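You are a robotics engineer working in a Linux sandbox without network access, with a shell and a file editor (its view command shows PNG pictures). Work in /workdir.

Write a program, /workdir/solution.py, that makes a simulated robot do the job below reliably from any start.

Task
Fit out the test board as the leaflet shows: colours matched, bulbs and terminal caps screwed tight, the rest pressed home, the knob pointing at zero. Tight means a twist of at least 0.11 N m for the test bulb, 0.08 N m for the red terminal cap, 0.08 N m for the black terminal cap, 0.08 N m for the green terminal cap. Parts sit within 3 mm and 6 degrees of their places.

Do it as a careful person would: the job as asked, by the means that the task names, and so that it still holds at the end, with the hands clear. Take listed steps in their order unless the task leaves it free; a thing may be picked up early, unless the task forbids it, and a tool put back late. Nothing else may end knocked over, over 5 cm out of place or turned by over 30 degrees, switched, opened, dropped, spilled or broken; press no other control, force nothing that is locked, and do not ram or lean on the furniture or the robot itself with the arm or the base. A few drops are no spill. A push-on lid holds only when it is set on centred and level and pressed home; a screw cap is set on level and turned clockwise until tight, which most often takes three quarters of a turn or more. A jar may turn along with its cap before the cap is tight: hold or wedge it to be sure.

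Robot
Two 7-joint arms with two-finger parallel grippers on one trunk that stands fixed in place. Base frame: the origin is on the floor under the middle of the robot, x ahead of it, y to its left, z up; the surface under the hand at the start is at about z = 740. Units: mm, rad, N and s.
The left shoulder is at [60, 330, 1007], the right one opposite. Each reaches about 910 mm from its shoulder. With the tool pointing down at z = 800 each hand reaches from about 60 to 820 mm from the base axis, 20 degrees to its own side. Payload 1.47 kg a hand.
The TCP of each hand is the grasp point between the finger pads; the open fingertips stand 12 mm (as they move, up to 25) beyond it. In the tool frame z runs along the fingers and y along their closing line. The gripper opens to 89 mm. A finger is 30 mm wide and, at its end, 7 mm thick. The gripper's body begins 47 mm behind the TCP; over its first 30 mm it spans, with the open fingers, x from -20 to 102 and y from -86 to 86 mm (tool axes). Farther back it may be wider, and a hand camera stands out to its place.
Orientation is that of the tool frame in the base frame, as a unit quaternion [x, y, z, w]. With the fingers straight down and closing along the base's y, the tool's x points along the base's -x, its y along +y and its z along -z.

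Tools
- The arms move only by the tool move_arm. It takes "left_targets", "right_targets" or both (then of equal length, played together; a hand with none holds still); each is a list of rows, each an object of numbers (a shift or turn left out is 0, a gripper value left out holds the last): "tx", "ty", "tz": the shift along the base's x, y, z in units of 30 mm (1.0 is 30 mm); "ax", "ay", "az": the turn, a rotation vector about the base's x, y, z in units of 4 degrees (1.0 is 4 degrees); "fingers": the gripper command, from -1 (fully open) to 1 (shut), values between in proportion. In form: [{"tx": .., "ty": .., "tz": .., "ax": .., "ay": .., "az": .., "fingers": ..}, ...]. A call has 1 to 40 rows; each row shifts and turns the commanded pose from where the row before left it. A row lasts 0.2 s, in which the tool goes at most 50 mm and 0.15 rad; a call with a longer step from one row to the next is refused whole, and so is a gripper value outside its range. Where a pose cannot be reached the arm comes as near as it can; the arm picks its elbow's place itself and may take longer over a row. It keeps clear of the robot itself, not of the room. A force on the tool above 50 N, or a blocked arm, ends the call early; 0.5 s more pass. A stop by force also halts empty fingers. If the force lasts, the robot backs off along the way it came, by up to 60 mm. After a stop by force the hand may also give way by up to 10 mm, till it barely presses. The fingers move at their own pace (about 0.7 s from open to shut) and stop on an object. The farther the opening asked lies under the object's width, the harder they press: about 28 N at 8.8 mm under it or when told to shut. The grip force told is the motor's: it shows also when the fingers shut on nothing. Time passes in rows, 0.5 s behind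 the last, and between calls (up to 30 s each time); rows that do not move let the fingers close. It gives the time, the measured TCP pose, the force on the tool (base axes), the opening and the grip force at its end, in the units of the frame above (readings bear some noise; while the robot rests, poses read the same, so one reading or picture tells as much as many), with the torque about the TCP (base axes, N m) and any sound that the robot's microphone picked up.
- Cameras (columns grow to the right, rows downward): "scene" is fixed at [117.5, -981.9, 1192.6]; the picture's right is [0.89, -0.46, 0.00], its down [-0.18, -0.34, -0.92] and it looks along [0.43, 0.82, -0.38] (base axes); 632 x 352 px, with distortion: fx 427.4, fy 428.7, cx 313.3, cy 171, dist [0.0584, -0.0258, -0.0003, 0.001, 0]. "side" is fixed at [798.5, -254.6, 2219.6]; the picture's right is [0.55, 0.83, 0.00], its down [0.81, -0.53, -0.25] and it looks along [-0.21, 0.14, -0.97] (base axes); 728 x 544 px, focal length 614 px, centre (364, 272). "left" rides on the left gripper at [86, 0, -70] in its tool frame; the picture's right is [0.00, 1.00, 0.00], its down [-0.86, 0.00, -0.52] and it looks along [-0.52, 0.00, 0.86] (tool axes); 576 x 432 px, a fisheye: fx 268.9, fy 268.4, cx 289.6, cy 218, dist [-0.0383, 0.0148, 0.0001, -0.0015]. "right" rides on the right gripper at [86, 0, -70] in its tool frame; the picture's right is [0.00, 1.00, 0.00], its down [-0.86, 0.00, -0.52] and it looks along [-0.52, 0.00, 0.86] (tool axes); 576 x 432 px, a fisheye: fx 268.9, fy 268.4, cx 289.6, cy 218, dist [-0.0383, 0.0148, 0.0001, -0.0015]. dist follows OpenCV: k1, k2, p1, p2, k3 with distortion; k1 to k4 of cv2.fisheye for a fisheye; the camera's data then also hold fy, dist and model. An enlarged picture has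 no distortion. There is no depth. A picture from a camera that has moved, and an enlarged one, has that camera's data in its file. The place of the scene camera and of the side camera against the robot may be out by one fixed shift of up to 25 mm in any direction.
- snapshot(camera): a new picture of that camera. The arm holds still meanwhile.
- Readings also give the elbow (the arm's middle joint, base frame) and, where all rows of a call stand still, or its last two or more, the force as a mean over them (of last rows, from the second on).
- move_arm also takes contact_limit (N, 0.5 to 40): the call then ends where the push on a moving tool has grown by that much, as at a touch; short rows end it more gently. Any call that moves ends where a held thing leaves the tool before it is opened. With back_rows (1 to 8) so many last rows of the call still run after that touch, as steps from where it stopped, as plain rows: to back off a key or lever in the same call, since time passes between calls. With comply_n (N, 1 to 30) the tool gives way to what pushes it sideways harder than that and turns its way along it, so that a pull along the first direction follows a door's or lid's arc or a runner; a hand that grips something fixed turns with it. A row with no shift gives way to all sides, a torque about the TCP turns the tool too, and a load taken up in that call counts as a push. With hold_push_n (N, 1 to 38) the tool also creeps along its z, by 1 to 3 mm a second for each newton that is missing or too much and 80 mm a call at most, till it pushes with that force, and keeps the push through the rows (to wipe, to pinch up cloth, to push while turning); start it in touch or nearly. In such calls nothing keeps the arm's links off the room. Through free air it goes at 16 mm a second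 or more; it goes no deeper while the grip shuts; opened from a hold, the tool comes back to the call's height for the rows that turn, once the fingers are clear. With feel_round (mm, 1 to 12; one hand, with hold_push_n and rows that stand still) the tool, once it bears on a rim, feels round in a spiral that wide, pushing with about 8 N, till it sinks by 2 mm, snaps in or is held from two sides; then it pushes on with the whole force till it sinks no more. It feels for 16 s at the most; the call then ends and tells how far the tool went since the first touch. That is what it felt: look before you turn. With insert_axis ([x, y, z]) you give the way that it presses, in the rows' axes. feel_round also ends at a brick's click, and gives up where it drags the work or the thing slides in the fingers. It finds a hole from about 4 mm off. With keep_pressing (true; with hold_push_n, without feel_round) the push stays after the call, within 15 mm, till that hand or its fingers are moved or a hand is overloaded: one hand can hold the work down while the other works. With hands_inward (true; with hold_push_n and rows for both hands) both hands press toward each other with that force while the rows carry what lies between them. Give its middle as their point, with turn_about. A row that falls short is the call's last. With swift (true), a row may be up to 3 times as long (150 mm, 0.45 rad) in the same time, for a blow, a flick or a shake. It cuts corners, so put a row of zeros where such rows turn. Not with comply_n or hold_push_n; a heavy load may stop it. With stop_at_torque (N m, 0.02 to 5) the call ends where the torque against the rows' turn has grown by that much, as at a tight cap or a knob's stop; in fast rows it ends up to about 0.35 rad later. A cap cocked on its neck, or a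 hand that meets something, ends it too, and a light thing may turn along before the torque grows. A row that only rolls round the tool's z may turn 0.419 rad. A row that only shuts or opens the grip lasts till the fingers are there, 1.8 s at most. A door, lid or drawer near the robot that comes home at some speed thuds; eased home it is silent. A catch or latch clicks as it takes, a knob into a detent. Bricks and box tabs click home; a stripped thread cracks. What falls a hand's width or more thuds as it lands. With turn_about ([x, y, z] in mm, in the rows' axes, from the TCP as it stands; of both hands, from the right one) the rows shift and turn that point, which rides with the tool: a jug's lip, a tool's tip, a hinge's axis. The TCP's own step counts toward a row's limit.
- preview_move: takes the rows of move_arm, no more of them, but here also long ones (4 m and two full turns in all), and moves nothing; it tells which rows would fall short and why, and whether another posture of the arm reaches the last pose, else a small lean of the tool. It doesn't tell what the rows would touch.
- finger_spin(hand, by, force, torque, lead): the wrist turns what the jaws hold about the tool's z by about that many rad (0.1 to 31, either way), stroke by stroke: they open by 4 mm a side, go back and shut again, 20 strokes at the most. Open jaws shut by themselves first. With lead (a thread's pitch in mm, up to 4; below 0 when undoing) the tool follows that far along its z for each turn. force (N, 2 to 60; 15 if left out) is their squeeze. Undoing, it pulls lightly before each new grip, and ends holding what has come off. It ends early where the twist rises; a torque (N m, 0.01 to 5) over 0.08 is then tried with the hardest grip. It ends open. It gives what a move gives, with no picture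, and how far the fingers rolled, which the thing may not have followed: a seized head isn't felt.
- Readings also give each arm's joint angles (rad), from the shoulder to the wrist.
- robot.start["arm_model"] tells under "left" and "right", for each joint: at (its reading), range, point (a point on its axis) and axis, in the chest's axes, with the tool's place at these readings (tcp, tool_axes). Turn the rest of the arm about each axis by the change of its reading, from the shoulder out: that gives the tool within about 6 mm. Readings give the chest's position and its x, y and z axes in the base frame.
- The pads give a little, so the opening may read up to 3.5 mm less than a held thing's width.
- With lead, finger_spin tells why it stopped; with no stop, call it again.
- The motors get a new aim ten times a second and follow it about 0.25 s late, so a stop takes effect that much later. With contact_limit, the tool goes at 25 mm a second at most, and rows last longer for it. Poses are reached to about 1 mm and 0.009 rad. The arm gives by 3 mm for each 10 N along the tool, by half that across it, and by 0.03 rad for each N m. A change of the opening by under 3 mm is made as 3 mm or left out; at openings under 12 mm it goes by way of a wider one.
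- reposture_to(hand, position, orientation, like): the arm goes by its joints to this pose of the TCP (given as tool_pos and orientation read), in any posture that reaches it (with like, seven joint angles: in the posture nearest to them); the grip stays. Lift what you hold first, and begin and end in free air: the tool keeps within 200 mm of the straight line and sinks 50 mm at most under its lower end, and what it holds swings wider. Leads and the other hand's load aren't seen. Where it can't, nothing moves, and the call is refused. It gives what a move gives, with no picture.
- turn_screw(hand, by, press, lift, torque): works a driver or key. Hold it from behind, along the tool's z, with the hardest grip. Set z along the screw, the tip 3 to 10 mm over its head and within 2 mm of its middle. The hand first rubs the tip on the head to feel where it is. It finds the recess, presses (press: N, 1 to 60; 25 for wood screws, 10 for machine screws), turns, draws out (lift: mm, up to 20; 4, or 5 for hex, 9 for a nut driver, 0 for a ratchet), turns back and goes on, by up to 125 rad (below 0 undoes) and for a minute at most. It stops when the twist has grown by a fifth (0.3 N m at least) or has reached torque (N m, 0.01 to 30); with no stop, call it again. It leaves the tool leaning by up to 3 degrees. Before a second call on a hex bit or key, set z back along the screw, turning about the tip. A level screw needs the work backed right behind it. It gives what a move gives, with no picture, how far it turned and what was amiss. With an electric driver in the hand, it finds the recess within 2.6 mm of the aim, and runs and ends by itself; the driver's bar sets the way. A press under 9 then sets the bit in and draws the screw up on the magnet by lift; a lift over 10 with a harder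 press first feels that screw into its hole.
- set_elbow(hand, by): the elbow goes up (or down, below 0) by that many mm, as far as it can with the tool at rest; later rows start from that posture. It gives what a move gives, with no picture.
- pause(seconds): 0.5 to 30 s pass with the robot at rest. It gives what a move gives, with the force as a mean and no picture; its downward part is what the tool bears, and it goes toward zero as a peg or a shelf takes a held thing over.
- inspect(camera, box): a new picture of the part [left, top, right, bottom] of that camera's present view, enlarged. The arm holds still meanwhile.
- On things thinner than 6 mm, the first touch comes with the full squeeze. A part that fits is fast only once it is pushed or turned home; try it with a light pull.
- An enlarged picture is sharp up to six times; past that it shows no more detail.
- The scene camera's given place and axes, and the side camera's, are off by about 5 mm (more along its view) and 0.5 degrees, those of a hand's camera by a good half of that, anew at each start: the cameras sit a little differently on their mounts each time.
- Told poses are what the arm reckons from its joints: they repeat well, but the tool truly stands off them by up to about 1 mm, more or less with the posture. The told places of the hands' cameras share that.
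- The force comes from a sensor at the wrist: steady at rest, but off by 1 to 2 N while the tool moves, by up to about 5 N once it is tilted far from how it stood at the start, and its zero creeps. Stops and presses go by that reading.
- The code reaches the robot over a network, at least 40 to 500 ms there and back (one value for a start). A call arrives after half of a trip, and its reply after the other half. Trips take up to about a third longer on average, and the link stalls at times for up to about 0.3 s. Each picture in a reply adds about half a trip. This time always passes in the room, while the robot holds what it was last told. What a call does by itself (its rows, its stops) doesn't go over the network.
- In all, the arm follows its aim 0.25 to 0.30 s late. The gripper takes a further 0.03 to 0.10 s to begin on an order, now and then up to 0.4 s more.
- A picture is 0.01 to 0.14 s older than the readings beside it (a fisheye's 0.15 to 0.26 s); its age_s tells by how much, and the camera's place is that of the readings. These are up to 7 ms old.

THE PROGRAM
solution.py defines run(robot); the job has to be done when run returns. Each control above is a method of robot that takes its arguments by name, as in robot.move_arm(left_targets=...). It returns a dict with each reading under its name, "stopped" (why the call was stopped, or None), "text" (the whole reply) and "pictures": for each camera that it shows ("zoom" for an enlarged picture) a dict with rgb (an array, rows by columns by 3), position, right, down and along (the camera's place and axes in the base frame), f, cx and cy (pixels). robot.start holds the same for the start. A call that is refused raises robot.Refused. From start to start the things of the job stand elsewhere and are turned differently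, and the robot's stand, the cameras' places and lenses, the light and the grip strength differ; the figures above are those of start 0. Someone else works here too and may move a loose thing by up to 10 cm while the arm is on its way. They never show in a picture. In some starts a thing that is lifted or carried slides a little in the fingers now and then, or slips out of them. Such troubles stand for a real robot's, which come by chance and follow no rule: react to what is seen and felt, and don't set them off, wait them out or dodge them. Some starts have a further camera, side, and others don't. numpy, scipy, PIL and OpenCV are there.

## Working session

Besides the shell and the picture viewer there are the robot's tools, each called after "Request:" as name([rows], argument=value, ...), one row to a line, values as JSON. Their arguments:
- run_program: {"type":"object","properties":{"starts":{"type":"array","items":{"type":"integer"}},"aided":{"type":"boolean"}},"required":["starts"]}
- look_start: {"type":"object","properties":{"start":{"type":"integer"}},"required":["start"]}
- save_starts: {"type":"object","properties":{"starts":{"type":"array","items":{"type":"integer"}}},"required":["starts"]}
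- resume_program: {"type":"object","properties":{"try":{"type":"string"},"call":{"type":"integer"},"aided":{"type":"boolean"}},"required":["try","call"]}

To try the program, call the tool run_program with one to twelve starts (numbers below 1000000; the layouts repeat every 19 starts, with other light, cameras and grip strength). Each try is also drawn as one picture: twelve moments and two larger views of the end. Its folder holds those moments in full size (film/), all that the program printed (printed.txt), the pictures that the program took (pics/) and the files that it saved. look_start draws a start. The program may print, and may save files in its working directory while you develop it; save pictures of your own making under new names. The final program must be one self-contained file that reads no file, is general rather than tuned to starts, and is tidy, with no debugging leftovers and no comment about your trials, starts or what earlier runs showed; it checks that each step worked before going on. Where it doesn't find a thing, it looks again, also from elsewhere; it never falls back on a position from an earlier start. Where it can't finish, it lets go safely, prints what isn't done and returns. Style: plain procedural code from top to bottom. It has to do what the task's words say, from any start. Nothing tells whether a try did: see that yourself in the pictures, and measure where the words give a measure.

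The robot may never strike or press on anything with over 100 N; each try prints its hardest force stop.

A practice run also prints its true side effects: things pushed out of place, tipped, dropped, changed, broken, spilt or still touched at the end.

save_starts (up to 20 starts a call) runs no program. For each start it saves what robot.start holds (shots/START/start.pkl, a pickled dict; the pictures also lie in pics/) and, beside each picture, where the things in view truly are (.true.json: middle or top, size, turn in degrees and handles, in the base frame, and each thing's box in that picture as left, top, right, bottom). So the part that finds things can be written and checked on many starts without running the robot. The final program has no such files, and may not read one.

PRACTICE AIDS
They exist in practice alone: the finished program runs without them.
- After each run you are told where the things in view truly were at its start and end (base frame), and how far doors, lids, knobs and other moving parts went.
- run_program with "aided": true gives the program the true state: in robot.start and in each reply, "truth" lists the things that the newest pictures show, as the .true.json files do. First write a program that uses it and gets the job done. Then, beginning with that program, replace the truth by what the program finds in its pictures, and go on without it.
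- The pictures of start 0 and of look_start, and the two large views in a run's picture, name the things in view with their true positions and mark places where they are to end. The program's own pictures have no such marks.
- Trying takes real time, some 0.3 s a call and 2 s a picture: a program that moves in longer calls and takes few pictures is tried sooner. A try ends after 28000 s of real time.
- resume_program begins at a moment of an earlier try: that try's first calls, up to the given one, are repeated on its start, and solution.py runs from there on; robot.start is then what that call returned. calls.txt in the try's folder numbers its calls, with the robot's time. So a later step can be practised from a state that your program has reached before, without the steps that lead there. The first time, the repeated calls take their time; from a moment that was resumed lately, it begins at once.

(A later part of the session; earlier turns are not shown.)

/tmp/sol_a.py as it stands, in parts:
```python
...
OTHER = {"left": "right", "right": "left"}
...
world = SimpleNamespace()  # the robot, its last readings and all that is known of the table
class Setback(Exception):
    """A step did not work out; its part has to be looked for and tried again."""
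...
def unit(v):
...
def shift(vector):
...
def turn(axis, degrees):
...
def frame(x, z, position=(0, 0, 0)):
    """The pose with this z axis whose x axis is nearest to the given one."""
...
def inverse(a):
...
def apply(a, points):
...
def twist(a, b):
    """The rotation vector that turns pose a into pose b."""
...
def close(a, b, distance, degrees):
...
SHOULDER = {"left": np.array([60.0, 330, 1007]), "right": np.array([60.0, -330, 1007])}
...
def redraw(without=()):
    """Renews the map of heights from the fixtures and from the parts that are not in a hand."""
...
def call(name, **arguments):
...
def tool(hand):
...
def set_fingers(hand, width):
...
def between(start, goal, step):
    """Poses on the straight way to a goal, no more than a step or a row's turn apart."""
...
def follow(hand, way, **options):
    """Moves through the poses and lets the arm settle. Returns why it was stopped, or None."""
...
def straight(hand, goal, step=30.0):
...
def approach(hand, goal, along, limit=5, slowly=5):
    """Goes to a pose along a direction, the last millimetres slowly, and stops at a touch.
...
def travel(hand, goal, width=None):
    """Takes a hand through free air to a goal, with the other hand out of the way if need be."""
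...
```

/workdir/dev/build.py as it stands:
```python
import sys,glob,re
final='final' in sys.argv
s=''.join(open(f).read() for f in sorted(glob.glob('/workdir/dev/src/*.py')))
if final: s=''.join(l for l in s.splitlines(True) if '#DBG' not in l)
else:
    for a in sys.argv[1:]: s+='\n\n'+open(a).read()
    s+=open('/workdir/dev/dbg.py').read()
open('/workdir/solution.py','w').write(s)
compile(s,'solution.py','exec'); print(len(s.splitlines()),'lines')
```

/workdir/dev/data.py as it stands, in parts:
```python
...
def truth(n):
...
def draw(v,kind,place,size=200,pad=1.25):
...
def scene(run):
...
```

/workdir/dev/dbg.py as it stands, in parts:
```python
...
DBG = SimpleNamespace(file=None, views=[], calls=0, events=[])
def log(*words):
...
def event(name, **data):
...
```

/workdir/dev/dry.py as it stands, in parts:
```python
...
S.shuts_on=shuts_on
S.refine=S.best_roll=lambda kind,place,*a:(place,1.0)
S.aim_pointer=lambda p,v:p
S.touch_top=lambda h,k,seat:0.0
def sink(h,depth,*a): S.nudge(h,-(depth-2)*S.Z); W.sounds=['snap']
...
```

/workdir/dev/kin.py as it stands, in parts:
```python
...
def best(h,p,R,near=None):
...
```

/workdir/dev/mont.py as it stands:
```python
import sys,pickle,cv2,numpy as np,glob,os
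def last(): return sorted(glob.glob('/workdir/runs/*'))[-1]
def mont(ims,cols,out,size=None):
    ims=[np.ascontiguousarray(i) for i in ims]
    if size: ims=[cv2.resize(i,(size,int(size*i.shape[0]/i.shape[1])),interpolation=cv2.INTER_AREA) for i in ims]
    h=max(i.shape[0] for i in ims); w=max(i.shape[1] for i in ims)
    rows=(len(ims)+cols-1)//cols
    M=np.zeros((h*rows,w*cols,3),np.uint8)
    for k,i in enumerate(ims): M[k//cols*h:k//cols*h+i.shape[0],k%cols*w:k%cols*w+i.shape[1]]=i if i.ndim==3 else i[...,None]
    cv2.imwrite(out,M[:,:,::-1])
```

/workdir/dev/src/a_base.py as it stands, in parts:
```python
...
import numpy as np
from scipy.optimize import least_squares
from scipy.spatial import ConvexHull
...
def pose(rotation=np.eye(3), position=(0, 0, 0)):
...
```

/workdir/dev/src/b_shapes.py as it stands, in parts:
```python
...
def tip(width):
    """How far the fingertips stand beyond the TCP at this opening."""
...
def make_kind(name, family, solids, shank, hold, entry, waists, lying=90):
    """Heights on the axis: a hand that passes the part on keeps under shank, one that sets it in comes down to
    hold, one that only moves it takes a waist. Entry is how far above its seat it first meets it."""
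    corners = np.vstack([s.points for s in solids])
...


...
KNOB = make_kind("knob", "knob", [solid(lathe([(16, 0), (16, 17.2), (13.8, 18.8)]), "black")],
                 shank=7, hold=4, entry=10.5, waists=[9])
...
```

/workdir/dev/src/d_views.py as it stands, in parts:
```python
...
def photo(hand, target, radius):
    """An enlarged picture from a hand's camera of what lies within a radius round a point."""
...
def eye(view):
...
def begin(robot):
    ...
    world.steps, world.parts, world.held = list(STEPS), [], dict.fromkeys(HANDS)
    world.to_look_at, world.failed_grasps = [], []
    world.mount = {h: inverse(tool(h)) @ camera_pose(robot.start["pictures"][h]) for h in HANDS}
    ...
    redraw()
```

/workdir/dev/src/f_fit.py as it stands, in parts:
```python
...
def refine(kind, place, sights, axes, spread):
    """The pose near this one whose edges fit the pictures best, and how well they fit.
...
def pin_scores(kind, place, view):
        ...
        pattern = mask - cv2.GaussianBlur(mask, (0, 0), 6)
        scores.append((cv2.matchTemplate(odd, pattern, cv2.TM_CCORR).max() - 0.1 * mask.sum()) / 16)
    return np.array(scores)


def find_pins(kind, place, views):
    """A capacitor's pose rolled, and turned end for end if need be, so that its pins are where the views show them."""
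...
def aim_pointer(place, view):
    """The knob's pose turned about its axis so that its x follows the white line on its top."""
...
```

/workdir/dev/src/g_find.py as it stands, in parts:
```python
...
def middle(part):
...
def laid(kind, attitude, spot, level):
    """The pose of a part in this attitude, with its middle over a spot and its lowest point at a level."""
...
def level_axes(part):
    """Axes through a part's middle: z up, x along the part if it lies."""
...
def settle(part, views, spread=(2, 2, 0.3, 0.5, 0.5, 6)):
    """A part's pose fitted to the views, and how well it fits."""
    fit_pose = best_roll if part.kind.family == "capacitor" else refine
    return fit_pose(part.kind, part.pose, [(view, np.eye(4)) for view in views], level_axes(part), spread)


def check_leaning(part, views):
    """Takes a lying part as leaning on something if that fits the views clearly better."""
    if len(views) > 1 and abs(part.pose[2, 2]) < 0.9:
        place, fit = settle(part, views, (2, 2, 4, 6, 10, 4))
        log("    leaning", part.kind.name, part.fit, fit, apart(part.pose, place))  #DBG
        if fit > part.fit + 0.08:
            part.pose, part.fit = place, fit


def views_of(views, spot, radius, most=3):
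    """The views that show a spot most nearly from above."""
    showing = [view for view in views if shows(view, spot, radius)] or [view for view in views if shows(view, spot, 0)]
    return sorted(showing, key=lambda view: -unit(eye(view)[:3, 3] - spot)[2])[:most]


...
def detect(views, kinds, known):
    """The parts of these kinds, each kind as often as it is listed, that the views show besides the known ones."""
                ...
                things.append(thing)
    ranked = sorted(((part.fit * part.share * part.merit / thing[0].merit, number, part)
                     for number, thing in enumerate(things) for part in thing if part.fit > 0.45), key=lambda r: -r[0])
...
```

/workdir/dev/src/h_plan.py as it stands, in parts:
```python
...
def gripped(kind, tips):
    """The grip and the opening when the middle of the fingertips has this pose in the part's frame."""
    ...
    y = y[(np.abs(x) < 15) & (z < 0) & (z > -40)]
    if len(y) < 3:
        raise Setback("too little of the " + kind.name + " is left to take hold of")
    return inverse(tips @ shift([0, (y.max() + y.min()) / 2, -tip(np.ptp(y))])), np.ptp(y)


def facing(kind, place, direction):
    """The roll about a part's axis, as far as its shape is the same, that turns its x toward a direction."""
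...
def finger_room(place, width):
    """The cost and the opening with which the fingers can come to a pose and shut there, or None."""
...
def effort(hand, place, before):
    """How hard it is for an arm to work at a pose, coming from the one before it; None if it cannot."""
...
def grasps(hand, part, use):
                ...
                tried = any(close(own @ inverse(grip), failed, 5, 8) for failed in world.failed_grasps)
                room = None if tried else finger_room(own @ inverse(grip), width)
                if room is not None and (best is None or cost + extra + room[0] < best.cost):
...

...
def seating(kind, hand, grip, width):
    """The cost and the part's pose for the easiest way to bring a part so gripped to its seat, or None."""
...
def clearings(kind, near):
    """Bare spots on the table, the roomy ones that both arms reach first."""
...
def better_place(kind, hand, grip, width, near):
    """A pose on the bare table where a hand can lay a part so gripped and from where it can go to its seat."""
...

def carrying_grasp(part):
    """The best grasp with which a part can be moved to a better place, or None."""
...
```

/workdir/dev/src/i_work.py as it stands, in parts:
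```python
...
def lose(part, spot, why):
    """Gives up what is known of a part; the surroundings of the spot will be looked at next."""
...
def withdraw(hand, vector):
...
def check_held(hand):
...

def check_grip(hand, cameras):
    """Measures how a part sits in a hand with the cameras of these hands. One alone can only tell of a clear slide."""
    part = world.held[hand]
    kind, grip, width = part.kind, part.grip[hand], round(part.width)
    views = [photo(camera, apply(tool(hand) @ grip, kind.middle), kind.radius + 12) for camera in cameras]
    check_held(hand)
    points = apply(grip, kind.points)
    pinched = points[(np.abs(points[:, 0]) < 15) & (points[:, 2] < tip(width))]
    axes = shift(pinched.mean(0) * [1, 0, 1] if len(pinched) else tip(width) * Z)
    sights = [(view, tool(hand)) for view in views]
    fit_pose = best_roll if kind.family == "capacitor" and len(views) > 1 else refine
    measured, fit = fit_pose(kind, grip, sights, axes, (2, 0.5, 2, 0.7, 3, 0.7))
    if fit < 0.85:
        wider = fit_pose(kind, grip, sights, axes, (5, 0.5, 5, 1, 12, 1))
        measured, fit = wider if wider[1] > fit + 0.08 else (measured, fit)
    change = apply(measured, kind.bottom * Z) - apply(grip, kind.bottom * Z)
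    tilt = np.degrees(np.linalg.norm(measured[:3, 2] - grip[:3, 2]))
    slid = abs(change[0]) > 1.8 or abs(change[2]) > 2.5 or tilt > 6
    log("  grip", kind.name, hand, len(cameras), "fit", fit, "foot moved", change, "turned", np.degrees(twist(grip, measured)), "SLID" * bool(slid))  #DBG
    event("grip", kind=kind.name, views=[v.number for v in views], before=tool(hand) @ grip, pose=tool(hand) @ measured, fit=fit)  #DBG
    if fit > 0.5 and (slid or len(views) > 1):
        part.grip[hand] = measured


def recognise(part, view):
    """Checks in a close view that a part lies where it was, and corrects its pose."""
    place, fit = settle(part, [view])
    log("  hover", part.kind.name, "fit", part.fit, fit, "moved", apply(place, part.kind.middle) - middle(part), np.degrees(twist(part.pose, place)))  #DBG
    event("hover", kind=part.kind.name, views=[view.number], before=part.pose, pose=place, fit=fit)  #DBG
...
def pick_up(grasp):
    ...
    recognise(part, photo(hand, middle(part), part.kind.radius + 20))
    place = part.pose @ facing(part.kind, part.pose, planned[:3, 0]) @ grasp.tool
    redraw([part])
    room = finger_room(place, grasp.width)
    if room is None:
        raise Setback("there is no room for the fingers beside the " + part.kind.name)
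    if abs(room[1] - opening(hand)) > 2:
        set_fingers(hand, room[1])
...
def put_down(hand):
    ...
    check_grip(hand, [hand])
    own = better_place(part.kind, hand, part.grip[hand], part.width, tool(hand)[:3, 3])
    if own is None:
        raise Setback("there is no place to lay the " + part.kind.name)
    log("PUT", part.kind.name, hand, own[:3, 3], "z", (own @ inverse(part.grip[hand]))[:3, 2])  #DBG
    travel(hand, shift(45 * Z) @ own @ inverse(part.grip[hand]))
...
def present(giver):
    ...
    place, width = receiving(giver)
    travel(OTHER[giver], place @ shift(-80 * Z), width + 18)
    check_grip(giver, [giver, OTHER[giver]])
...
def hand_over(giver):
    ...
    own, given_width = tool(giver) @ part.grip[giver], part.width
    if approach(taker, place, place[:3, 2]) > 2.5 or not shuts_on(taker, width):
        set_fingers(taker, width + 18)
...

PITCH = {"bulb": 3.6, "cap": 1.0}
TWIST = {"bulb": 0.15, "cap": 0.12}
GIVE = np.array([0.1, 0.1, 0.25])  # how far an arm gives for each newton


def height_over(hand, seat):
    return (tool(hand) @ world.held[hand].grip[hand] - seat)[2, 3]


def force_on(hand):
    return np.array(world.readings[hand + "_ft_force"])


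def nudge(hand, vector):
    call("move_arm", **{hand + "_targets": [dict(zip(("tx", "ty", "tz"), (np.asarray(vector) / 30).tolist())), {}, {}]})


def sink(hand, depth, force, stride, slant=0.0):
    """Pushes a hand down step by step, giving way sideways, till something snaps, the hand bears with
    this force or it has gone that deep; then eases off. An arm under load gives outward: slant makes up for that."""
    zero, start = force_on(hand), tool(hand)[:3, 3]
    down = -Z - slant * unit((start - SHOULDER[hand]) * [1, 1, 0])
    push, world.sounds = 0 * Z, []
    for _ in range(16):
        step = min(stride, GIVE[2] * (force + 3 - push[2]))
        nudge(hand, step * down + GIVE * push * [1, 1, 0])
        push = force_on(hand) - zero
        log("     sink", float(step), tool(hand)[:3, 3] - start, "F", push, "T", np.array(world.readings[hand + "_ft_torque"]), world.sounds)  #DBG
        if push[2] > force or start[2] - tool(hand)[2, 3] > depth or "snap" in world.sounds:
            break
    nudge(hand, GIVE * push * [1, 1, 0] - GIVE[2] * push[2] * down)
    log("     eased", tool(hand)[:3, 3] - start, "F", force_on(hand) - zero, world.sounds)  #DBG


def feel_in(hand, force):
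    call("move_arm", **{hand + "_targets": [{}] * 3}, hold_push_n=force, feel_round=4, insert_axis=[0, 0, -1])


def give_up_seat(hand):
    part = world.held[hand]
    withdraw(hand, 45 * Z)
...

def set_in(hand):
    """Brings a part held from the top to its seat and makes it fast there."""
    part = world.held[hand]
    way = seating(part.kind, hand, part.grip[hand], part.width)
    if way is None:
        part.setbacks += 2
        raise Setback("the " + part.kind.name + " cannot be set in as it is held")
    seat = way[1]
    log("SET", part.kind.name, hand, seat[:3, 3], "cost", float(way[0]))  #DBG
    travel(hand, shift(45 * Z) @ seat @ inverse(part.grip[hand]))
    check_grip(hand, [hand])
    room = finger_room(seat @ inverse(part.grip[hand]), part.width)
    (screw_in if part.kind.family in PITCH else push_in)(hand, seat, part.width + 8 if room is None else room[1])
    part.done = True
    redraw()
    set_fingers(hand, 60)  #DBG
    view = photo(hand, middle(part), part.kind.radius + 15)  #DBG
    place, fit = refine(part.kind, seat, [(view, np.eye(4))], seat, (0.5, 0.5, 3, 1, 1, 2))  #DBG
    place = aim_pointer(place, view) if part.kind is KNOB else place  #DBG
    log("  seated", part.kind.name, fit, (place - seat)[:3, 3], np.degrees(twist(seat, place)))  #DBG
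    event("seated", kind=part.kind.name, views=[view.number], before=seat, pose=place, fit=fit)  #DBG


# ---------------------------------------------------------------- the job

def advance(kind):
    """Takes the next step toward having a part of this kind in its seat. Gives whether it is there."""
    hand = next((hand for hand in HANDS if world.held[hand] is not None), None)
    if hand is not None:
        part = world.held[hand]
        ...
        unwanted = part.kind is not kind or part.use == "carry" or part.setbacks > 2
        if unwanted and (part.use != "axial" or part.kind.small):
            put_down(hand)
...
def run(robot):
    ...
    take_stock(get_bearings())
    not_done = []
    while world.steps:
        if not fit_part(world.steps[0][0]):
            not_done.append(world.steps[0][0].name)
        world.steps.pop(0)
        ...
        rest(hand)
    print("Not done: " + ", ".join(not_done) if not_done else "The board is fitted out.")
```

View /workdir/pics/a.png

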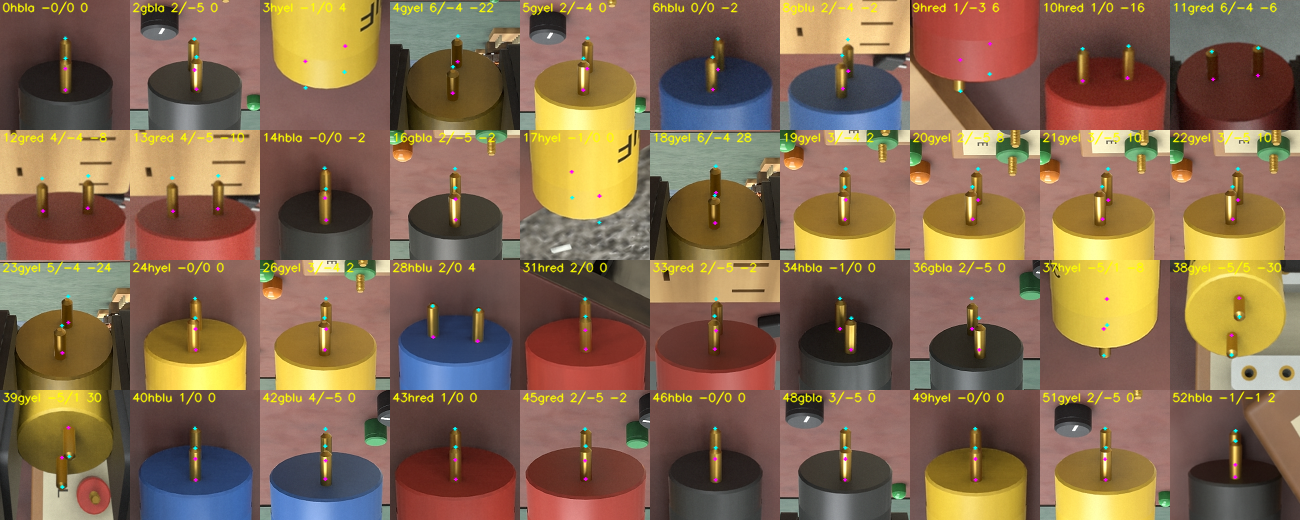

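```bash
cd /workdir && cat dev/evaldet.py; cat /tmp/ev.sh; python3 - <<'E'
p='dev/src/f_fit.py'; s=open(p).read()
s=s.replace('- 0.1 * mask.sum()','- 0.04 * mask.sum()')
open(p,'w').write(s)
p='dev/src/a_base.py'; s=open(p).read()
s=s.replace('import least_squares','import least_squares, linear_sum_assignment')
open(p,'w').write(s)
p='dev/src/g_find.py'; s=open(p).read()
a=s.index('    fit_pose = best_roll if'); b=s.index('def check_leaning')
s=s[:a]+'''    kind, sights, axes = part.kind, [(view, np.eye(4)) for view in views], level_axes(part)
    place, fit = refine(kind, part.pose, sights, axes, spread)
    if kind.family == "capacitor":
        return refine(kind, find_pins(kind, place, views), sights, axes, (0.5, 0.5, 0.2, 0.5, 0.5, 1))
    return place, fit


'''+s[b:]
a=s.index('    ranked = sorted(((part.fit * part.share')
s=s[:a]+'''    worth, best = np.zeros((len(things), len(kinds))), {}
    for (row, thing), (column, kind) in product(enumerate(things), enumerate(kinds)):
        best[row, column] = next((part for part in thing if part.kind is kind and part.fit > 0.45), None)
        if best[row, column] is not None:
            worth[row, column] = best[row, column].merit * np.sqrt(max(part.share for part in thing))
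    for part in filter(None, (best[pair] for pair in zip(*linear_sum_assignment(-worth)))):
        if part.kind is KNOB:
            part.pose = aim_pointer(part.pose, views_of(views, middle(part), KNOB.radius)[0])
        chosen.append(SimpleNamespace(kind=part.kind, pose=part.pose, fit=part.fit, grip={}, done=False, setbacks=0))
        log("  found", part.kind.name, middle(part), "axis", part.pose[:3, 2], "share", float(part.share), "fit", part.fit)  #DBG
    return chosen
'''
open(p,'w').write(s)
E
```

```text
import sys; sys.path.insert(0,'/workdir/dev')
from data import *
import time,re
for run in sys.argv[1:]:
    n=int(run.split('start')[-1])
    V=scene(run)[:24]; t=time.time()
    P=S.detect(V,[k for k,_ in S.STEPS],[])
    c=compare(P,n); e=np.array([d for _,d in c])
    print(n,len(P),round(time.time()-t),'median',np.median(e,0).round(1),'bad',[(a,b.round(1).tolist()) for a,b in c if np.abs(b).max()>2],'minfit',[(p.kind.name,round(p.fit,2)) for p in P if p.fit<.7],flush=True)
    pickle.dump(dict(parts=[(p.kind.name,p.pose) for p in P],world={k:getattr(W,k) for k in('board','table','fixtures','racks','clutter','table_top','cast','mount','mount_error')}),open(f'/workdir/dev/scene{n%19}.pkl','wb'))
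    mont([draw(S.views_of(V,S.middle(p),p.kind.radius,1)[0],p.kind,p.pose,110) for p in sorted(P,key=lambda p:[k.name for k in S.KINDS].index(p.kind.name))],18,f'/workdir/pics/det{n%19}.png')
cd /workdir; export OMP_NUM_THREADS=1
python3 dev/evaldet.py runs/012_start{2,0,1,3,5,6,7,9} runs/013_start{4,8} > /tmp/ev1.txt 2>&1 &
python3 dev/evaldet.py runs/013_start{10,11,12,13,14,15,16,17,18} > /tmp/ev2.txt 2>&1
wait
```

```bash
cd /workdir && python3 - <<'E'
p='dev/src/h_plan.py'; s=open(p).read()
s=s.replace('''    if len(y) < 3:
        raise Setback("too little of the " + kind.name + " is left to take hold of")
''','''    y = y if len(y) > 2 else np.zeros(1)
''')
s=s.replace('''                room = None if tried else''','''                room = None if tried or width < 8 else''')
s=s.replace('''def carrying_grasp(part):''','''def any_place(kind, hand, grip, near):
    """A pose on the bare table where a hand that points straight down can leave a part so gripped."""
    for spot in clearings(kind, near):
        own = laid(kind, frame([*(spot - SHOULDER[hand][:2]), 0], -Z) @ grip, spot, world.table)
        if effort(hand, own @ inverse(grip), shift(45 * Z) @ own @ inverse(grip)) is not None:
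            return own
    raise Setback("there is no place to lay the " + kind.name)


def carrying_grasp(part):''')
open(p,'w').write(s)

p='dev/src/i_work.py'; s=open(p).read()
a=s.index('def check_grip'); b=s.index('def recognise')
s=s[:a]+'''def check_grip(hand, cameras):
    """Measures how a part sits in a hand with the cameras of these hands. One alone only tells of a clear slide."""
    part, place, both = world.held[hand], tool(hand), len(cameras) > 1
    kind, grip = part.kind, part.grip[hand]
    views = [photo(camera, apply(place @ grip, kind.middle), kind.radius + 12) for camera in cameras]
    check_held(hand)
    points, sights = apply(grip, kind.points), [(view, place) for view in views]
    pinched = points[(np.abs(points[:, 0]) < 15) & (points[:, 2] < tip(part.width))]
    downward = unit(-place[2, :3] * [1, 0, 1] + 0.01 * Z)
    axes = frame(np.cross(Y, downward), downward, pinched.mean(0) * [1, 0, 1] if len(pinched) else tip(part.width) * Z)
    measured, fit = refine(kind, grip, sights, axes, (2 if both else 0.4, 0.5, 2.5, 0.7, 3, 0.7))
    if fit < 0.9:
        wider = refine(kind, grip, sights, axes, (5 if both else 1, 0.5, 6, 1, 12, 1))
        measured, fit = wider if wider[1] > fit + 0.08 else (measured, fit)
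    if both and kind.family == "capacitor":
        measured = inverse(place) @ find_pins(kind, place @ measured, views)
    change = apply(measured, kind.bottom * Z) - apply(grip, kind.bottom * Z)
    slid = np.linalg.norm(change) > 2 or measured[:3, 2] @ grip[:3, 2] < np.cos(np.radians(6))
    log("  grip", kind.name, hand, len(cameras), "fit", fit, "foot moved", change, "turned", np.degrees(twist(grip, measured)), "SLID" * bool(slid))  #DBG
    event("grip", kind=kind.name, views=[v.number for v in views], before=tool(hand) @ grip, pose=tool(hand) @ measured, fit=fit)  #DBG
    if fit > 0.5 and (both or slid):
        part.grip[hand] = measured
        if measured[:3, 2] @ grip[:3, 2] < 0:
            part.use = "carry"
            raise Setback("the " + kind.name + " is held the wrong way round")


'''+s[b:]
s=s.replace('''    place = part.pose @ facing(part.kind, part.pose, planned[:3, 0]) @ grasp.tool
    redraw([part])
    room = finger_room(place, grasp.width)
    if room is None:
        raise Setback("there is no room for the fingers beside the " + part.kind.name)
''','''    place = part.pose @ facing(part.kind, part.pose, planned[:3, 0]) @ grasp.tool
    redraw([part])
    room = finger_room(place, grasp.width)
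    if room is None or not close(place, planned @ grasp.tool, 15, 15):
        raise Setback("the " + part.kind.name + " has to be taken otherwise")
''')
s=s.replace('''    own = better_place(part.kind, hand, part.grip[hand], part.width, tool(hand)[:3, 3])
    if own is None:
        raise Setback("there is no place to lay the " + part.kind.name)
''','''    own = None if part.setbacks > 4 else better_place(part.kind, hand, part.grip[hand], part.width, tool(hand)[:3, 3])
    if own is None:
        own = any_place(part.kind, hand, part.grip[hand], tool(hand)[:3, 3])
''')
s=s.replace("travel(OTHER[giver], place @ shift(-80 * Z), width + 18)","travel(OTHER[giver], place @ shift(-80 * Z), max(width + 18, 40))")
s=s.replace("    if approach(taker, place, place[:3, 2]) > 2.5 or","    if width < 8 or approach(taker, place, place[:3, 2]) > 2.5 or")
a=s.index('PITCH = {'); b=s.index('def set_in')
s=s[:a]+'''PITCH = {"bulb": 3.6, "cap": 1.0}
TWIST = {"bulb": 0.15, "cap": 0.12}
PUSH = {"fuse": 24, "capacitor": 24, "link": 12, "knob": 8, "lens": 6, "bulb": 5, "cap": 5}  # with the part in the grip
GIVE_UP, GIVE_OUT = 0.85, 0.27  # mm by which an arm gives for each newton that it bears


def height_over(hand, seat):
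    return (tool(hand) @ world.held[hand].grip[hand] - seat)[2, 3]


def force_on(hand):
    return np.array(world.readings[hand + "_ft_force"])


def nudge(hand, vector, **options):
    row = dict(zip(("tx", "ty", "tz"), (np.asarray(vector) / 30).tolist()))
    call("move_arm", **{hand + "_targets": [row, {}, {}]}, **options)


def snapped():
    """Whether something has snapped in, and has not popped out again."""
    return [sound for sound in world.sounds if sound in ("snap", "pop")][-1:] == ["snap"]


def sink(hand, goal, force, pinned=False):
    """Pushes a hand down step by step till it is as low as a point, bears with this force or something snaps.

    The hand keeps over the point till it first bears, and from then on gives way sideways, unless it is pinned.
    """
    zero, aim = force_on(hand), tool(hand)[:3, 3]
    inward = unit((SHOULDER[hand] - goal) * [1, 1, 0])
    push, lean, guided, world.sounds = 0 * Z, 0.0, False, []
    for _ in range(24):
        bearing, miss = pinned or push[2] > 1.5, goal - tool(hand)[:3, 3]
        guided = not pinned and (guided or bearing)
        stride = min(4 if bearing else 2.5, GIVE_UP * (force + 2 - push[2]))
        more_lean = bearing * GIVE_OUT * (push[2] + stride / GIVE_UP) - lean
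        aside = more_lean * inward + (0.2 * push * bearing + 0.7 * miss * (not guided)) * [1, 1, 0]
        if push[2] < 26:
            nudge(hand, aside - stride * Z)
        else:
            nudge(hand, aside, hold_push_n=min(push[2] + 8, 38))
        aim, lean, push = aim + aside - stride * Z, lean + more_lean, force_on(hand) - zero
        log("     sink", float(stride), tool(hand)[:3, 3] - goal, "F", push, world.sounds)  #DBG
        if push[2] > force or tool(hand)[2, 3] < goal[2] or snapped():
            break
    nudge(hand, np.clip(tool(hand)[:3, 3] - aim, -15, 42))
    log("     eased", tool(hand)[:3, 3] - goal, "F", force_on(hand) - zero, world.sounds)  #DBG


def lead_in(hand, seat, height):
    """Sets a held part on its seat and brings it down below a height, feeling for the way if it must."""
    part = world.held[hand]
    kind, place = part.kind, seat @ inverse(part.grip[hand])
    approach(hand, shift((kind.rim + 3) * Z) @ place, -Z)
    log("  over", (tool(hand) - place)[:3, 3])  #DBG
    sink(hand, place[:3, 3] - 2.5 * Z, PUSH[kind.family])
    if not snapped() and height_over(hand, seat) > height:
        nudge(hand, 0 * Z, hold_push_n=10, feel_round=3 if kind.small else 2, insert_axis=[0, 0, -1])
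        log("  felt", (tool(hand) - place)[:3, 3], world.sounds)  #DBG
        if not snapped() and PUSH[kind.family] > 12:
            sink(hand, np.r_[tool(hand)[:2, 3], place[2, 3] - 2.5], PUSH[kind.family])
    if not snapped():
        check_grip(hand, [hand])
        if height_over(hand, seat) > height:
            withdraw(hand, 45 * Z)
            part.shown = False
            raise Setback("the " + kind.name + " did not go in")


def touch_top(hand, kind, seat):
    """Feels for a part's top with the shut fingertips. Gives their place on it when it is home."""
    on_top = frame(tool(hand)[:3, 0], -Z, seat[:3, 3] + (kind.top + tip(0) + 0.4) * Z)
    straight(hand, shift((kind.rim + 6) * Z) @ on_top, 15)
    set_fingers(hand, 0)
    approach(hand, shift(-5 * Z) @ on_top, -Z, limit=4, slowly=kind.rim + 6)
    log("  touch at", float((tool(hand) - on_top)[2, 3]), world.sounds)  #DBG
    return on_top[:3, 3]


def press_home(hand, kind, seat):
    """Presses a part home unless it has snapped in already. Gives whether it is fast at its proper height."""
    home = touch_top(hand, kind, seat)
    if not snapped() and tool(hand)[2, 3] > home[2] - 3:
        sink(hand, home - 3 * Z, 36, pinned=True)
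    return snapped() and abs(tool(hand)[2, 3] - home[2]) < 2


def screw_tight(hand, kind, seat):
    """Screws a part down. Gives whether it got tight at its proper height."""
    for _ in range(3):
        reply = call("finger_spin", hand=hand, by=22, force=15, torque=TWIST[kind.family], lead=PITCH[kind.family])
        if "rose to the torque" in reply["text"]:
            home = touch_top(hand, kind, seat)
            return abs(tool(hand)[2, 3] - home[2]) < 2
    return False


def turn_to_zero(hand, seat):
    """Turns the knob till its pointer is seen to stand at zero. Gives whether it does."""
    for _ in range(4):
        set_fingers(hand, 50)
        error = twist(aim_pointer(seat, photo(hand, apply(seat, KNOB.middle), KNOB.radius + 12)), seat)[2]
        log("  pointer off", float(np.degrees(error)))  #DBG
        if abs(error) < np.radians(3):
            return True
        place = frame(tool(hand)[:3, 0], -Z, apply(seat, (KNOB.hold + tip(32)) * Z))
        approach(hand, place, -Z)
        set_fingers(hand, 0)
        follow(hand, between(tool(hand), tool(hand) @ turn(Z, -np.degrees(error)), 5), stop_at_torque=0.2)
        set_fingers(hand, 50)
        withdraw(hand, 50 * Z)
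    return False


'''+s[b:]
a=s.index('def set_in'); b=s.index('    set_fingers(hand, 60)  #DBG')
s=s[:a]+'''def set_in(hand):
    """Brings a part held from the top to its seat and makes it fast there."""
    part = world.held[hand]
    kind = part.kind
    way = seating(kind, hand, part.grip[hand], part.width)
    if way is None:
        part.setbacks += 2
        raise Setback("the " + kind.name + " cannot be set in as it is held")
    seat = way[1]
    log("SET", kind.name, hand, seat[:3, 3], "cost", float(way[0]))  #DBG
    travel(hand, shift(45 * Z) @ seat @ inverse(part.grip[hand]))
    check_grip(hand, [hand])
    room = finger_room(seat @ inverse(part.grip[hand]), part.width)
    gap = part.width + 8 if room is None else room[1]
    lead_in(hand, seat, kind.rim - (4 if kind.family in PITCH else 2.5))
    if kind.family in PITCH:
        on_axis = frame(tool(hand)[:3, 0], -Z, [*(tool(hand) @ part.grip[hand])[:2, 3], tool(hand)[2, 3]])
        let_go(hand, gap, seat)
        straight(hand, on_axis, 3)
        part.done = screw_tight(hand, kind, seat)
    else:
        let_go(hand, gap, seat)
        part.done = press_home(hand, kind, seat)
    withdraw(hand, 40 * Z)
    if not part.done:
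        lose(part, seat[:3, 3], "is not fast in its seat")
    if kind is KNOB and not turn_to_zero(hand, seat):
        world.not_done.append("the knob's pointer")
'''+s[b:]
s=s.replace('''    not_done = []
''','').replace("            not_done.append","            world.not_done.append").replace('''", ".join(not_done) if not_done''','''", ".join(world.not_done) if world.not_done''')
s=s.replace('''        if unwanted and (part.use != "axial" or part.kind.small):''','''        if unwanted and (part.use != "axial" or part.kind.small or part.setbacks > 4):''')
open(p,'w').write(s)
p='dev/src/d_views.py'; s=open(p).read()
s=s.replace("world.to_look_at, world.failed_grasps = [], []","world.to_look_at, world.failed_grasps, world.not_done = [], [], []")
open(p,'w').write(s)
p='dev/src/b_shapes.py'; s=open(p).read()
s=s.replace('entry','rim').replace("Entry is how far above its seat it first meets it.","At rim above its seat it may first meet it.")
s=s.replace("shank=22, hold=44, rim=12","shank=22, hold=44, rim=21").replace("hold=5, rim=3.6","hold=5, rim=11.5")
open(p,'w').write(s)
E
python3 dev/build.py; sed -i 's/S.touch_top=lambda h,k,seat:0.0/S.press_home=S.screw_tight=S.turn_to_zero=lambda *a:True; S.find_pins=lambda k,p,v:p/; s/^def sink(h,depth,\*a):.*/def sink(h,goal,*a): S.nudge(h,goal+2.5*S.Z-S.tool(h)[:3,3]); W.sounds=["snap"]/; s/S.refine=S.best_roll=/S.refine=/' dev/dry.py; (/tmp/ev.sh 2>/dev/null || bash /tmp/ev.sh); cat /tmp/ev1.txt /tmp/ev2.txt | cut -c1-250
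```

```text
1944 lines
2 18 32 median [-0.2 -0.   0.4] bad [] minfit []
0 18 31 median [-0.3  0.8  0.4] bad [('fuse', [-0.6, 0.6, 2.2])] minfit []
1 18 26 median [0.3 0.  0.5] bad [] minfit []
3 18 29 median [ 0.3 -0.2 -0. ] bad [] minfit []
5 18 28 median [-0.1 -0.1 -0.1] bad [('yellow capacitor', [-0.1, 0.4, 2.1])] minfit []
6 18 28 median [-0.5 -0.8  0.1] bad [] minfit []
7 18 28 median [1.1 0.8 0.1] bad [('bulb', [-1.2, 2.4, 0.8])] minfit []
9 18 28 median [0.1 0.7 0.6] bad [] minfit []
4 18 27 median [-0.1 -0.3 -0.3] bad [('fuse', [1.1, -0.5, -2.5]), ('red capacitor', [-0.3, -0.6, 2.2])] minfit []
8 18 29 median [-1.   0.1  0.1] bad [('yellow capacitor', [-0.9, -1.2, 2.9]), ('link', [-2.4, 0.4, 3.3]), ('red capacitor', [-0.9, 0.1, 2.6])] minfit []
10 18 32 median [-0.1 -0.6  0.4] bad [] minfit []
11 18 27 median [ 1.3 -0.1 -0.6] bad [] minfit []
12 18 28 median [ 0.1 -0.1 -0.1] bad [] minfit []
13 18 29 median [0.2 0.1 0.1] bad [] minfit []
14 18 28 median [0.2 0.2 0.2] bad [('black capacitor', [-2.9, 6.0, -1.6])] minfit [('black capacitor', 0.57)]
15 18 27 median [ 0.2 -0.1  0.2] bad [] minfit []
16 18 28 median [-0.4  0.2  0.1] bad [] minfit []
17 18 29 median [ 0.  -0.3  0.3] bad [('fuse', [-0.6, 0.5, 2.7])] minfit []
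18 18 28 median [ 0.4 -0.2  0.2] bad [] minfit []
```

```bash
cd /workdir && export OMP_NUM_THREADS=1; cat > /tmp/t.py <<'E'
import sys; sys.path.insert(0,'/workdir/dev')
from data import *
from topview import RUN
ims=[]
for n,names in ((14,['black capacitor']),(0,['fuse']),(8,['yellow capacitor','link','red capacitor'])):
    S.DBG.file=open(f'/tmp/l{n}.txt','w',buffering=1)
    V=scene(RUN[n])[:24]; P=S.detect(V,[k for k,_ in S.STEPS if k.name in names],[])
    for p in P:
        print(n,p.kind.name,S.middle(p).round(1),p.pose[:3,2].round(2),round(p.fit,2))
        if abs(p.pose[2,2])>.05 and p.kind.name!='fuse' or p.kind.name=='fuse' and S.middle(p)[2]>753 : ims+=[draw(v,p.kind,p.pose,160,1.6) for v in S.views_of(V,S.middle(p),p.kind.radius)]
    print([ (o['name'],o['centre'],o['size']) for o in truth(n) if any(a.split()[0] in o['name'] for a in names) and ('capacitor' in o['name'] or n!=14)][:4])
mont(ims,8,'/workdir/pics/a.png')
E
python3 /tmp/t.py; grep -hE "maybe black cap|leaning black cap" /tmp/l14.txt | cut -c1-150; grep -h leaning /tmp/l0.txt /tmp/l8.txt | cut -c1-110
```

```text
14 black capacitor [658.1 262.  774.4] [ 0.   -0.01  1.  ] 0.57
[('black capacitor', [661.0, 256.0, 776.0], [25.0, 25.0, 55.0])]
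0 fuse [ 808.4 -401.4  754.2] [ 0.44 -0.84 -0.31] 1.01
0 fuse [ 353.1 -229.1  752. ] [ 0.84  0.44 -0.31] 0.91
[('fuse carrier', [353.0, -230.0, 752.0], [24.0, 54.0, 36.0]), ('fuse carrier', [809.0, -402.0, 752.0], [24.0, 54.0, 36.0])]
8 link [410.3 204.7 746. ] [ 1.   -0.06  0.  ] 1.32
8 link [388.8 281.7 745.7] [-0.98 -0.19  0.  ] 1.18
8 link [430.6  39.4 749.3] [-0.97  0.26  0.01] 1.13
8 link [420.9 124.  745.9] [ 0.55 -0.83 -0.  ] 1.32
8 red capacitor [675.1 527.1 758.6] [ 0.93  0.37 -0.01] 1.18
8 yellow capacitor [472.2 529.8 755.7] [-1.    0.04  0.  ] 1.11
[('shorting link', [390.0, 282.0, 746.0], [12.0, 29.0, 34.0]), ('yellow capacitor', [473.0, 531.0, 753.0], [27.0, 27.0, 59.0]), ('shorting link', [433.0, 39.0, 746.0], [12.0, 29.0, 34.0]), ('shorting link', [422.0, 124.0, 746.0], [12.0, 29.0, 34.0])]
[0 0]     maybe black capacitor [658.09 262.04 774.43] axis [ 0.   -0.01  1.  ] score 592.65 0.57 1.00 fit 0.57 merit 0.57
[0 0]     maybe black capacitor [523.75 153.58 752.43] axis [-0.2   0.98 -0.  ] score 466.84 0.58 0.58 fit 0.31 merit 0.31
[0 0]     maybe black capacitor [522.09 161.17 752.44] axis [ 0.21 -0.98 -0.  ] score 450.13 0.53 0.62 fit 0.33 merit 0.32
[0 0]     leaning black capacitor 0.33 0.33 (np.float64(0.9606829166019528), np.float64(1.1745276939596296))
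[0 0]     leaning fuse 0.21 0.28 (np.float64(2.122519837776574), np.float64(9.732967208867752))
[0 0]     leaning fuse 0.19 0.24 (np.float64(0.9933785355321654), np.float64(7.95203317019755))
[0 0]     leaning fuse 0.21 0.23 (np.float64(1.2743606277258663), np.float64(8.046616189060105))
[0 0]     leaning fuse 0.21 0.28 (np.float64(2.1620673354589517), np.float64(9.697434579383454))
[0 0]     leaning fuse 0.20 0.23 (np.float64(0.7319639474858978), np.float64(8.525344777117446))
[0 0]     leaning fuse 0.21 0.22 (np.float64(1.0122408862255574), np.float64(4.47578319037278))
[0 0]     leaning fuse 0.18 0.21 (np.float64(3.240562956307839), np.float64(8.472399746229978))
[0 0]     leaning fuse 0.18 0.21 (np.float64(3.030836810514568), np.float64(4.399259012723364))
[0 0]     leaning fuse 0.22 0.24 (np.float64(2.1480310099206066), np.float64(4.853786718633667))
[0 0]     leaning fuse 0.92 1.01 (np.float64(2.1633641625143287), np.float64(1.3835766042077482))
[0 0]     leaning fuse 0.91 0.93 (np.float64(1.1435861501145959), np.float64(0.27720819001728586))
[0 0]     leaning link 0.51 0.58 (np.float64(2.810950251791666), np.float64(2.4408785853857435))
[0 0]     leaning link 0.37 0.37 (np.float64(0.3506119432043102), np.float64(2.49114191703229))
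[0 0]     leaning link 0.43 0.43 (np.float64(0.39160977240600414), np.float64(3.352771241425586))
[0 0]     leaning link 1.32 1.36 (np.float64(1.1391056843992717), np.float64(3.771255809670029))
[0 0]     leaning link 1.18 1.20 (np.float64(0.2620736702034733), np.float64(0.8997282547327341))
[0 0]     leaning link 0.97 1.13 (np.float64(3.8518423463484583), np.float64(1.1909793388995613))
[0 0]     leaning link 1.32 1.32 (np.float64(0.16903739026244075), np.float64(0.9341605166935424))
[0 0]     leaning red capacitor 1.08 1.18 (np.float64(2.5228123309621555), np.float64(0.8765275083879072))
[0 0]     leaning yellow capacitor 0.99 1.11 (np.float64(1.982929993131089), np.float64(0.5403013173275752))
```

View /workdir/pics/a.png

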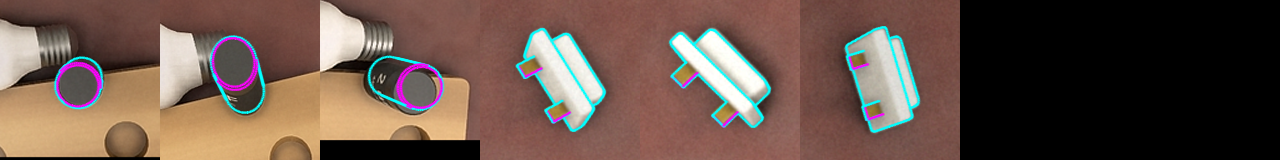

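```bash
cd /workdir && python3 - <<'E'
p='dev/src/g_find.py'; s=open(p).read()
a=s.index('def check_leaning'); b=s.index('def views_of')
s=s[:a]+'''def check_leaning(part, views):
    """Takes a part as leaning on something if that fits the views clearly better."""
    if len(views) > 1 and not part.kind.small:
        place, fit = settle(part, views, (3, 3, 4, 8, 10, 4))
        tilt = np.degrees(np.linalg.norm(place[2, :3] - part.pose[2, :3]) if not part.kind.round else abs(
            np.linalg.norm(place[:3, 2] - part.pose[:3, 2])))
        log("    leaning", part.kind.name, part.fit, fit, float(tilt), place[:3, 3] - part.pose[:3, 3])  #DBG
        if fit > part.fit + (0.08 if tilt > 3 else 0.25):
            part.pose, part.fit = place, fit


'''+s[b:]
s=s.replace('''        tilt = np.degrees(np.linalg.norm(place[2, :3] - part.pose[2, :3]) if not part.kind.round else abs(
            np.linalg.norm(place[:3, 2] - part.pose[:3, 2])))
''','''        tilt = np.degrees(np.linalg.norm(place[:3, 2] - part.pose[:3, 2] if part.kind.round else twist(part.pose, place)))
''')
open(p,'w').write(s)
E
python3 dev/build.py; export OMP_NUM_THREADS=1; (python3 dev/evaldet.py runs/013_start{14,4,17} > /tmp/ev1.txt 2>&1 &  python3 dev/evaldet.py runs/013_start8 runs/012_start{0,5} > /tmp/ev2.txt 2>&1; wait); cat /tmp/ev1.txt /tmp/ev2.txt | cut -c1-200
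cat > dev/dryall.sh <<'E'
cd /workdir; export OMP_NUM_THREADS=1
python3 dev/dry.py 0 2 4 6 8 10 12 14 16 18 > /tmp/d1.txt 2>&1 &
python3 dev/dry.py 1 3 5 7 9 11 13 15 17 > /tmp/d2.txt 2>&1
wait; cat /tmp/d1.txt /tmp/d2.txt | uniq -c | cut -c1-160
E
timeout 450 bash dev/dryall.sh
```

```text
1945 lines
14 18 26 median [0.2 0.2 0.2] bad [('black capacitor', [-2.9, 6.0, -1.6])] minfit [('black capacitor', 0.57)]
4 18 25 median [-0.1 -0.2 -0.3] bad [('fuse', [1.1, -0.5, -2.5])] minfit []
17 18 26 median [ 0.  -0.3  0.3] bad [] minfit []
8 18 27 median [-1.   0.1 -0. ] bad [] minfit []
0 18 31 median [-0.2  0.9  0.4] bad [] minfit []
5 18 26 median [ 0.  -0.1 -0.1] bad [] minfit []
      1 0 calls 313 time 776 cpu 19 []
      1 2 calls 340 time 856 cpu 44 []
      1 4 calls 350 time 886 cpu 25 []
      1 6 calls 304 time 769 cpu 41 []
      1 8 calls 331 time 840 cpu 24 []
     30 Setback: there is no clear way for the right hand
      1 10 calls 268 time 668 cpu 60 ['red capacitor', 'link', 'link']
      2 fake: unreachable left [785.21 401.67 828.62]
      2 fake: unreachable left [403.48 178.   802.54]
      6 fake: unreachable left [403.48 178.   802.12]
      5 fake: unreachable left [403.48 178.   803.95]
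      1 Setback: something is in the way of the link
      2 fake: unreachable left [403.48 178.   802.54]
      6 fake: unreachable left [403.48 178.   802.12]
      5 fake: unreachable left [403.48 178.   803.95]
      1 Setback: something is in the way of the link
      2 fake: unreachable left [403.48 178.   802.54]
      6 fake: unreachable left [403.48 178.   802.12]
      5 fake: unreachable left [403.48 178.   803.95]
      1 Setback: something is in the way of the link
      2 fake: unreachable left [403.48 178.   802.54]
      6 fake: unreachable left [403.48 178.   802.12]
      5 fake: unreachable left [403.48 178.   803.95]
      1 Setback: something is in the way of the link
      2 fake: unreachable left [403.48 178.   802.54]
      6 fake: unreachable left [403.48 178.   802.12]
      5 fake: unreachable left [403.48 178.   803.95]
      1 Setback: something is in the way of the link
      4 fake: unreachable left [378.3  130.92 811.04]
      8 fake: unreachable left [377.73 131.55 822.42]
      1 Setback: the left hand did not get there
      8 fake: unreachable left [377.73 131.55 822.42]
      1 Setback: the left hand did not get there
      8 fake: unreachable left [377.73 131.55 822.42]
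      1 Setback: the left hand did not get there
      8 fake: unreachable left [377.73 131.55 822.42]
      1 Setback: the left hand did not get there
      8 fake: unreachable left [377.73 131.55 822.42]
      1 Setback: the left hand did not get there
      8 fake: unreachable left [377.73 131.55 822.42]
      1 Setback: the left hand did not get there
      8 fake: unreachable left [377.73 131.55 822.42]
      1 Setback: the left hand did not get there
      8 fake: unreachable left [377.73 131.55 822.42]
      1 Setback: the left hand did not get there
      8 fake: unreachable left [377.73 131.55 822.42]
      1 Setback: the left hand did not get there
      8 fake: unreachable left [377.73 131.55 822.42]
      1 Setback: the left hand did not get there
      8 fake: unreachable left [377.73 131.55 822.42]
      1 Setback: the left hand did not get there
      8 fake: unreachable left [377.73 131.55 822.42]
      1 Setback: the left hand did not get there
      8 fake: unreachable left [377.73 131.55 822.42]
      1 Setback: the left hand did not get there
     16 fake: unreachable left [384.09 127.58 829.97]
      1 Traceback (most recent call last):
      1   File "/workdir/dev/dry.py", line 36, in <module>
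      1     for h in S.HANDS: S.rest(h)
      1                       ~~~~~~^^^
      1   File "/workdir/solution.py", line 595, in rest
      1     travel(hand, REST[hand])
      1     ~~~~~~^^^^^^^^^^^^^^^^^^
      1   File "/workdir/solution.py", line 574, in travel
      1     raise Setback("the " + hand + " hand did not get there")
      1 solution.Setback: the left hand did not get there
      1 1 calls 352 time 888 cpu 25 []
      1 3 calls 299 time 743 cpu 17 []
      1 5 calls 317 time 807 cpu 22 []
      1 7 calls 332 time 835 cpu 22 []
      9 Setback: the fuse cannot be reached
      1 9 calls 346 time 852 cpu 29 ['fuse']
      2 fake: unreachable right [ 772.33 -121.49  827.42]
      1 11 calls 348 time 883 cpu 48 []
      1 13 calls 303 time 755 cpu 19 []
      1 15 calls 343 time 872 cpu 46 []
      1 17 calls 332 time 851 cpu 24 []
```

```bash
cd /workdir && export OMP_NUM_THREADS=1; python3 dev/topview.py 9 12 && grep -vE "grip|hover|swing|over|eased" /tmp/dry10.txt | grep -B6 -m2 SETBACK | cut -c1-170; grep -vE "grip|hover|swing|over|eased" /tmp/dry12.txt | grep -B5 -m2 SETBACK | cut -c1-170;  grep -vE "grip|hover|swing|over|eased" /tmp/dry9.txt | grep -B3 -m1 SETBACK | cut -c1-170
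```

```text
[2240 43]   seated fuse 1.00 [0. 0. 0.] [0. 0. 0.]
[2240 43] PICK fuse right side [ 601.21 -135.92  752.06] cost 18.73 z [-0.14 -0.03 -0.99] w 54.00 72.00
[2245 58]    > move_arm right {'contact_limit': 5} [ 591.8  -137.88  768.69] F [0.0, 0.0, 0.0] w 74.00 
[2246 60] PASS fuse right side
[2253 78]    > move_arm left {'contact_limit': 5} [430.    25.89 940.89] F [0.0, 0.0, 0.0] w 60.00 
[2257 81] SET fuse left [ 497.33 -200.08  790.11] cost 0.64
[2257 81] SETBACK there is no clear way for the right hand
[2257 81] SET fuse left [ 497.33 -200.08  790.11] cost 0.64
[2257 81] SETBACK there is no clear way for the right hand
[2899 606]   seated link 1.00 [0. 0. 0.] [0. 0. 0.]
[2899 606] PICK link left carry [871.38 305.76 745.6 ] cost 40.77 z [ 0.46 -0.58 -0.67] w 29.00 47.00
[2902 615]    > move_arm left {'contact_limit': 5} [869.83 307.71 768.75] F [0.0, 0.0, 0.0] w 49.00 
[2904 617] PUT link left [401.   178.   745.64] z [ 0.74 -0.   -0.67]
[2911 636]    > move_arm left {'contact_limit': 4} [403.48 178.   805.12] F [0.0, 0.0, 0.0] w 29.00 
[2912 638] SETBACK something is in the way of the link
[2913 638] PUT link left [401.   178.   745.64] z [ 0.74 -0.   -0.67]
[2916 644]    > move_arm left {'contact_limit': 4} [403.48 178.   805.12] F [0.0, 0.0, 0.0] w 29.00 
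[2917 646] SETBACK something is in the way of the link
[1782 31] SET fuse right [ 697.25 -194.5   790.25] cost 0.27
[1785 38]    > move_arm right {'contact_limit': 5} [ 697.25 -194.5   840.53] F [0.0, 0.0, 0.0] w 42.00 
[1790 43]   seated fuse 1.00 [0. 0. 0.] [0. 0. 0.]
[1790 43] SETBACK the fuse cannot be reached
```

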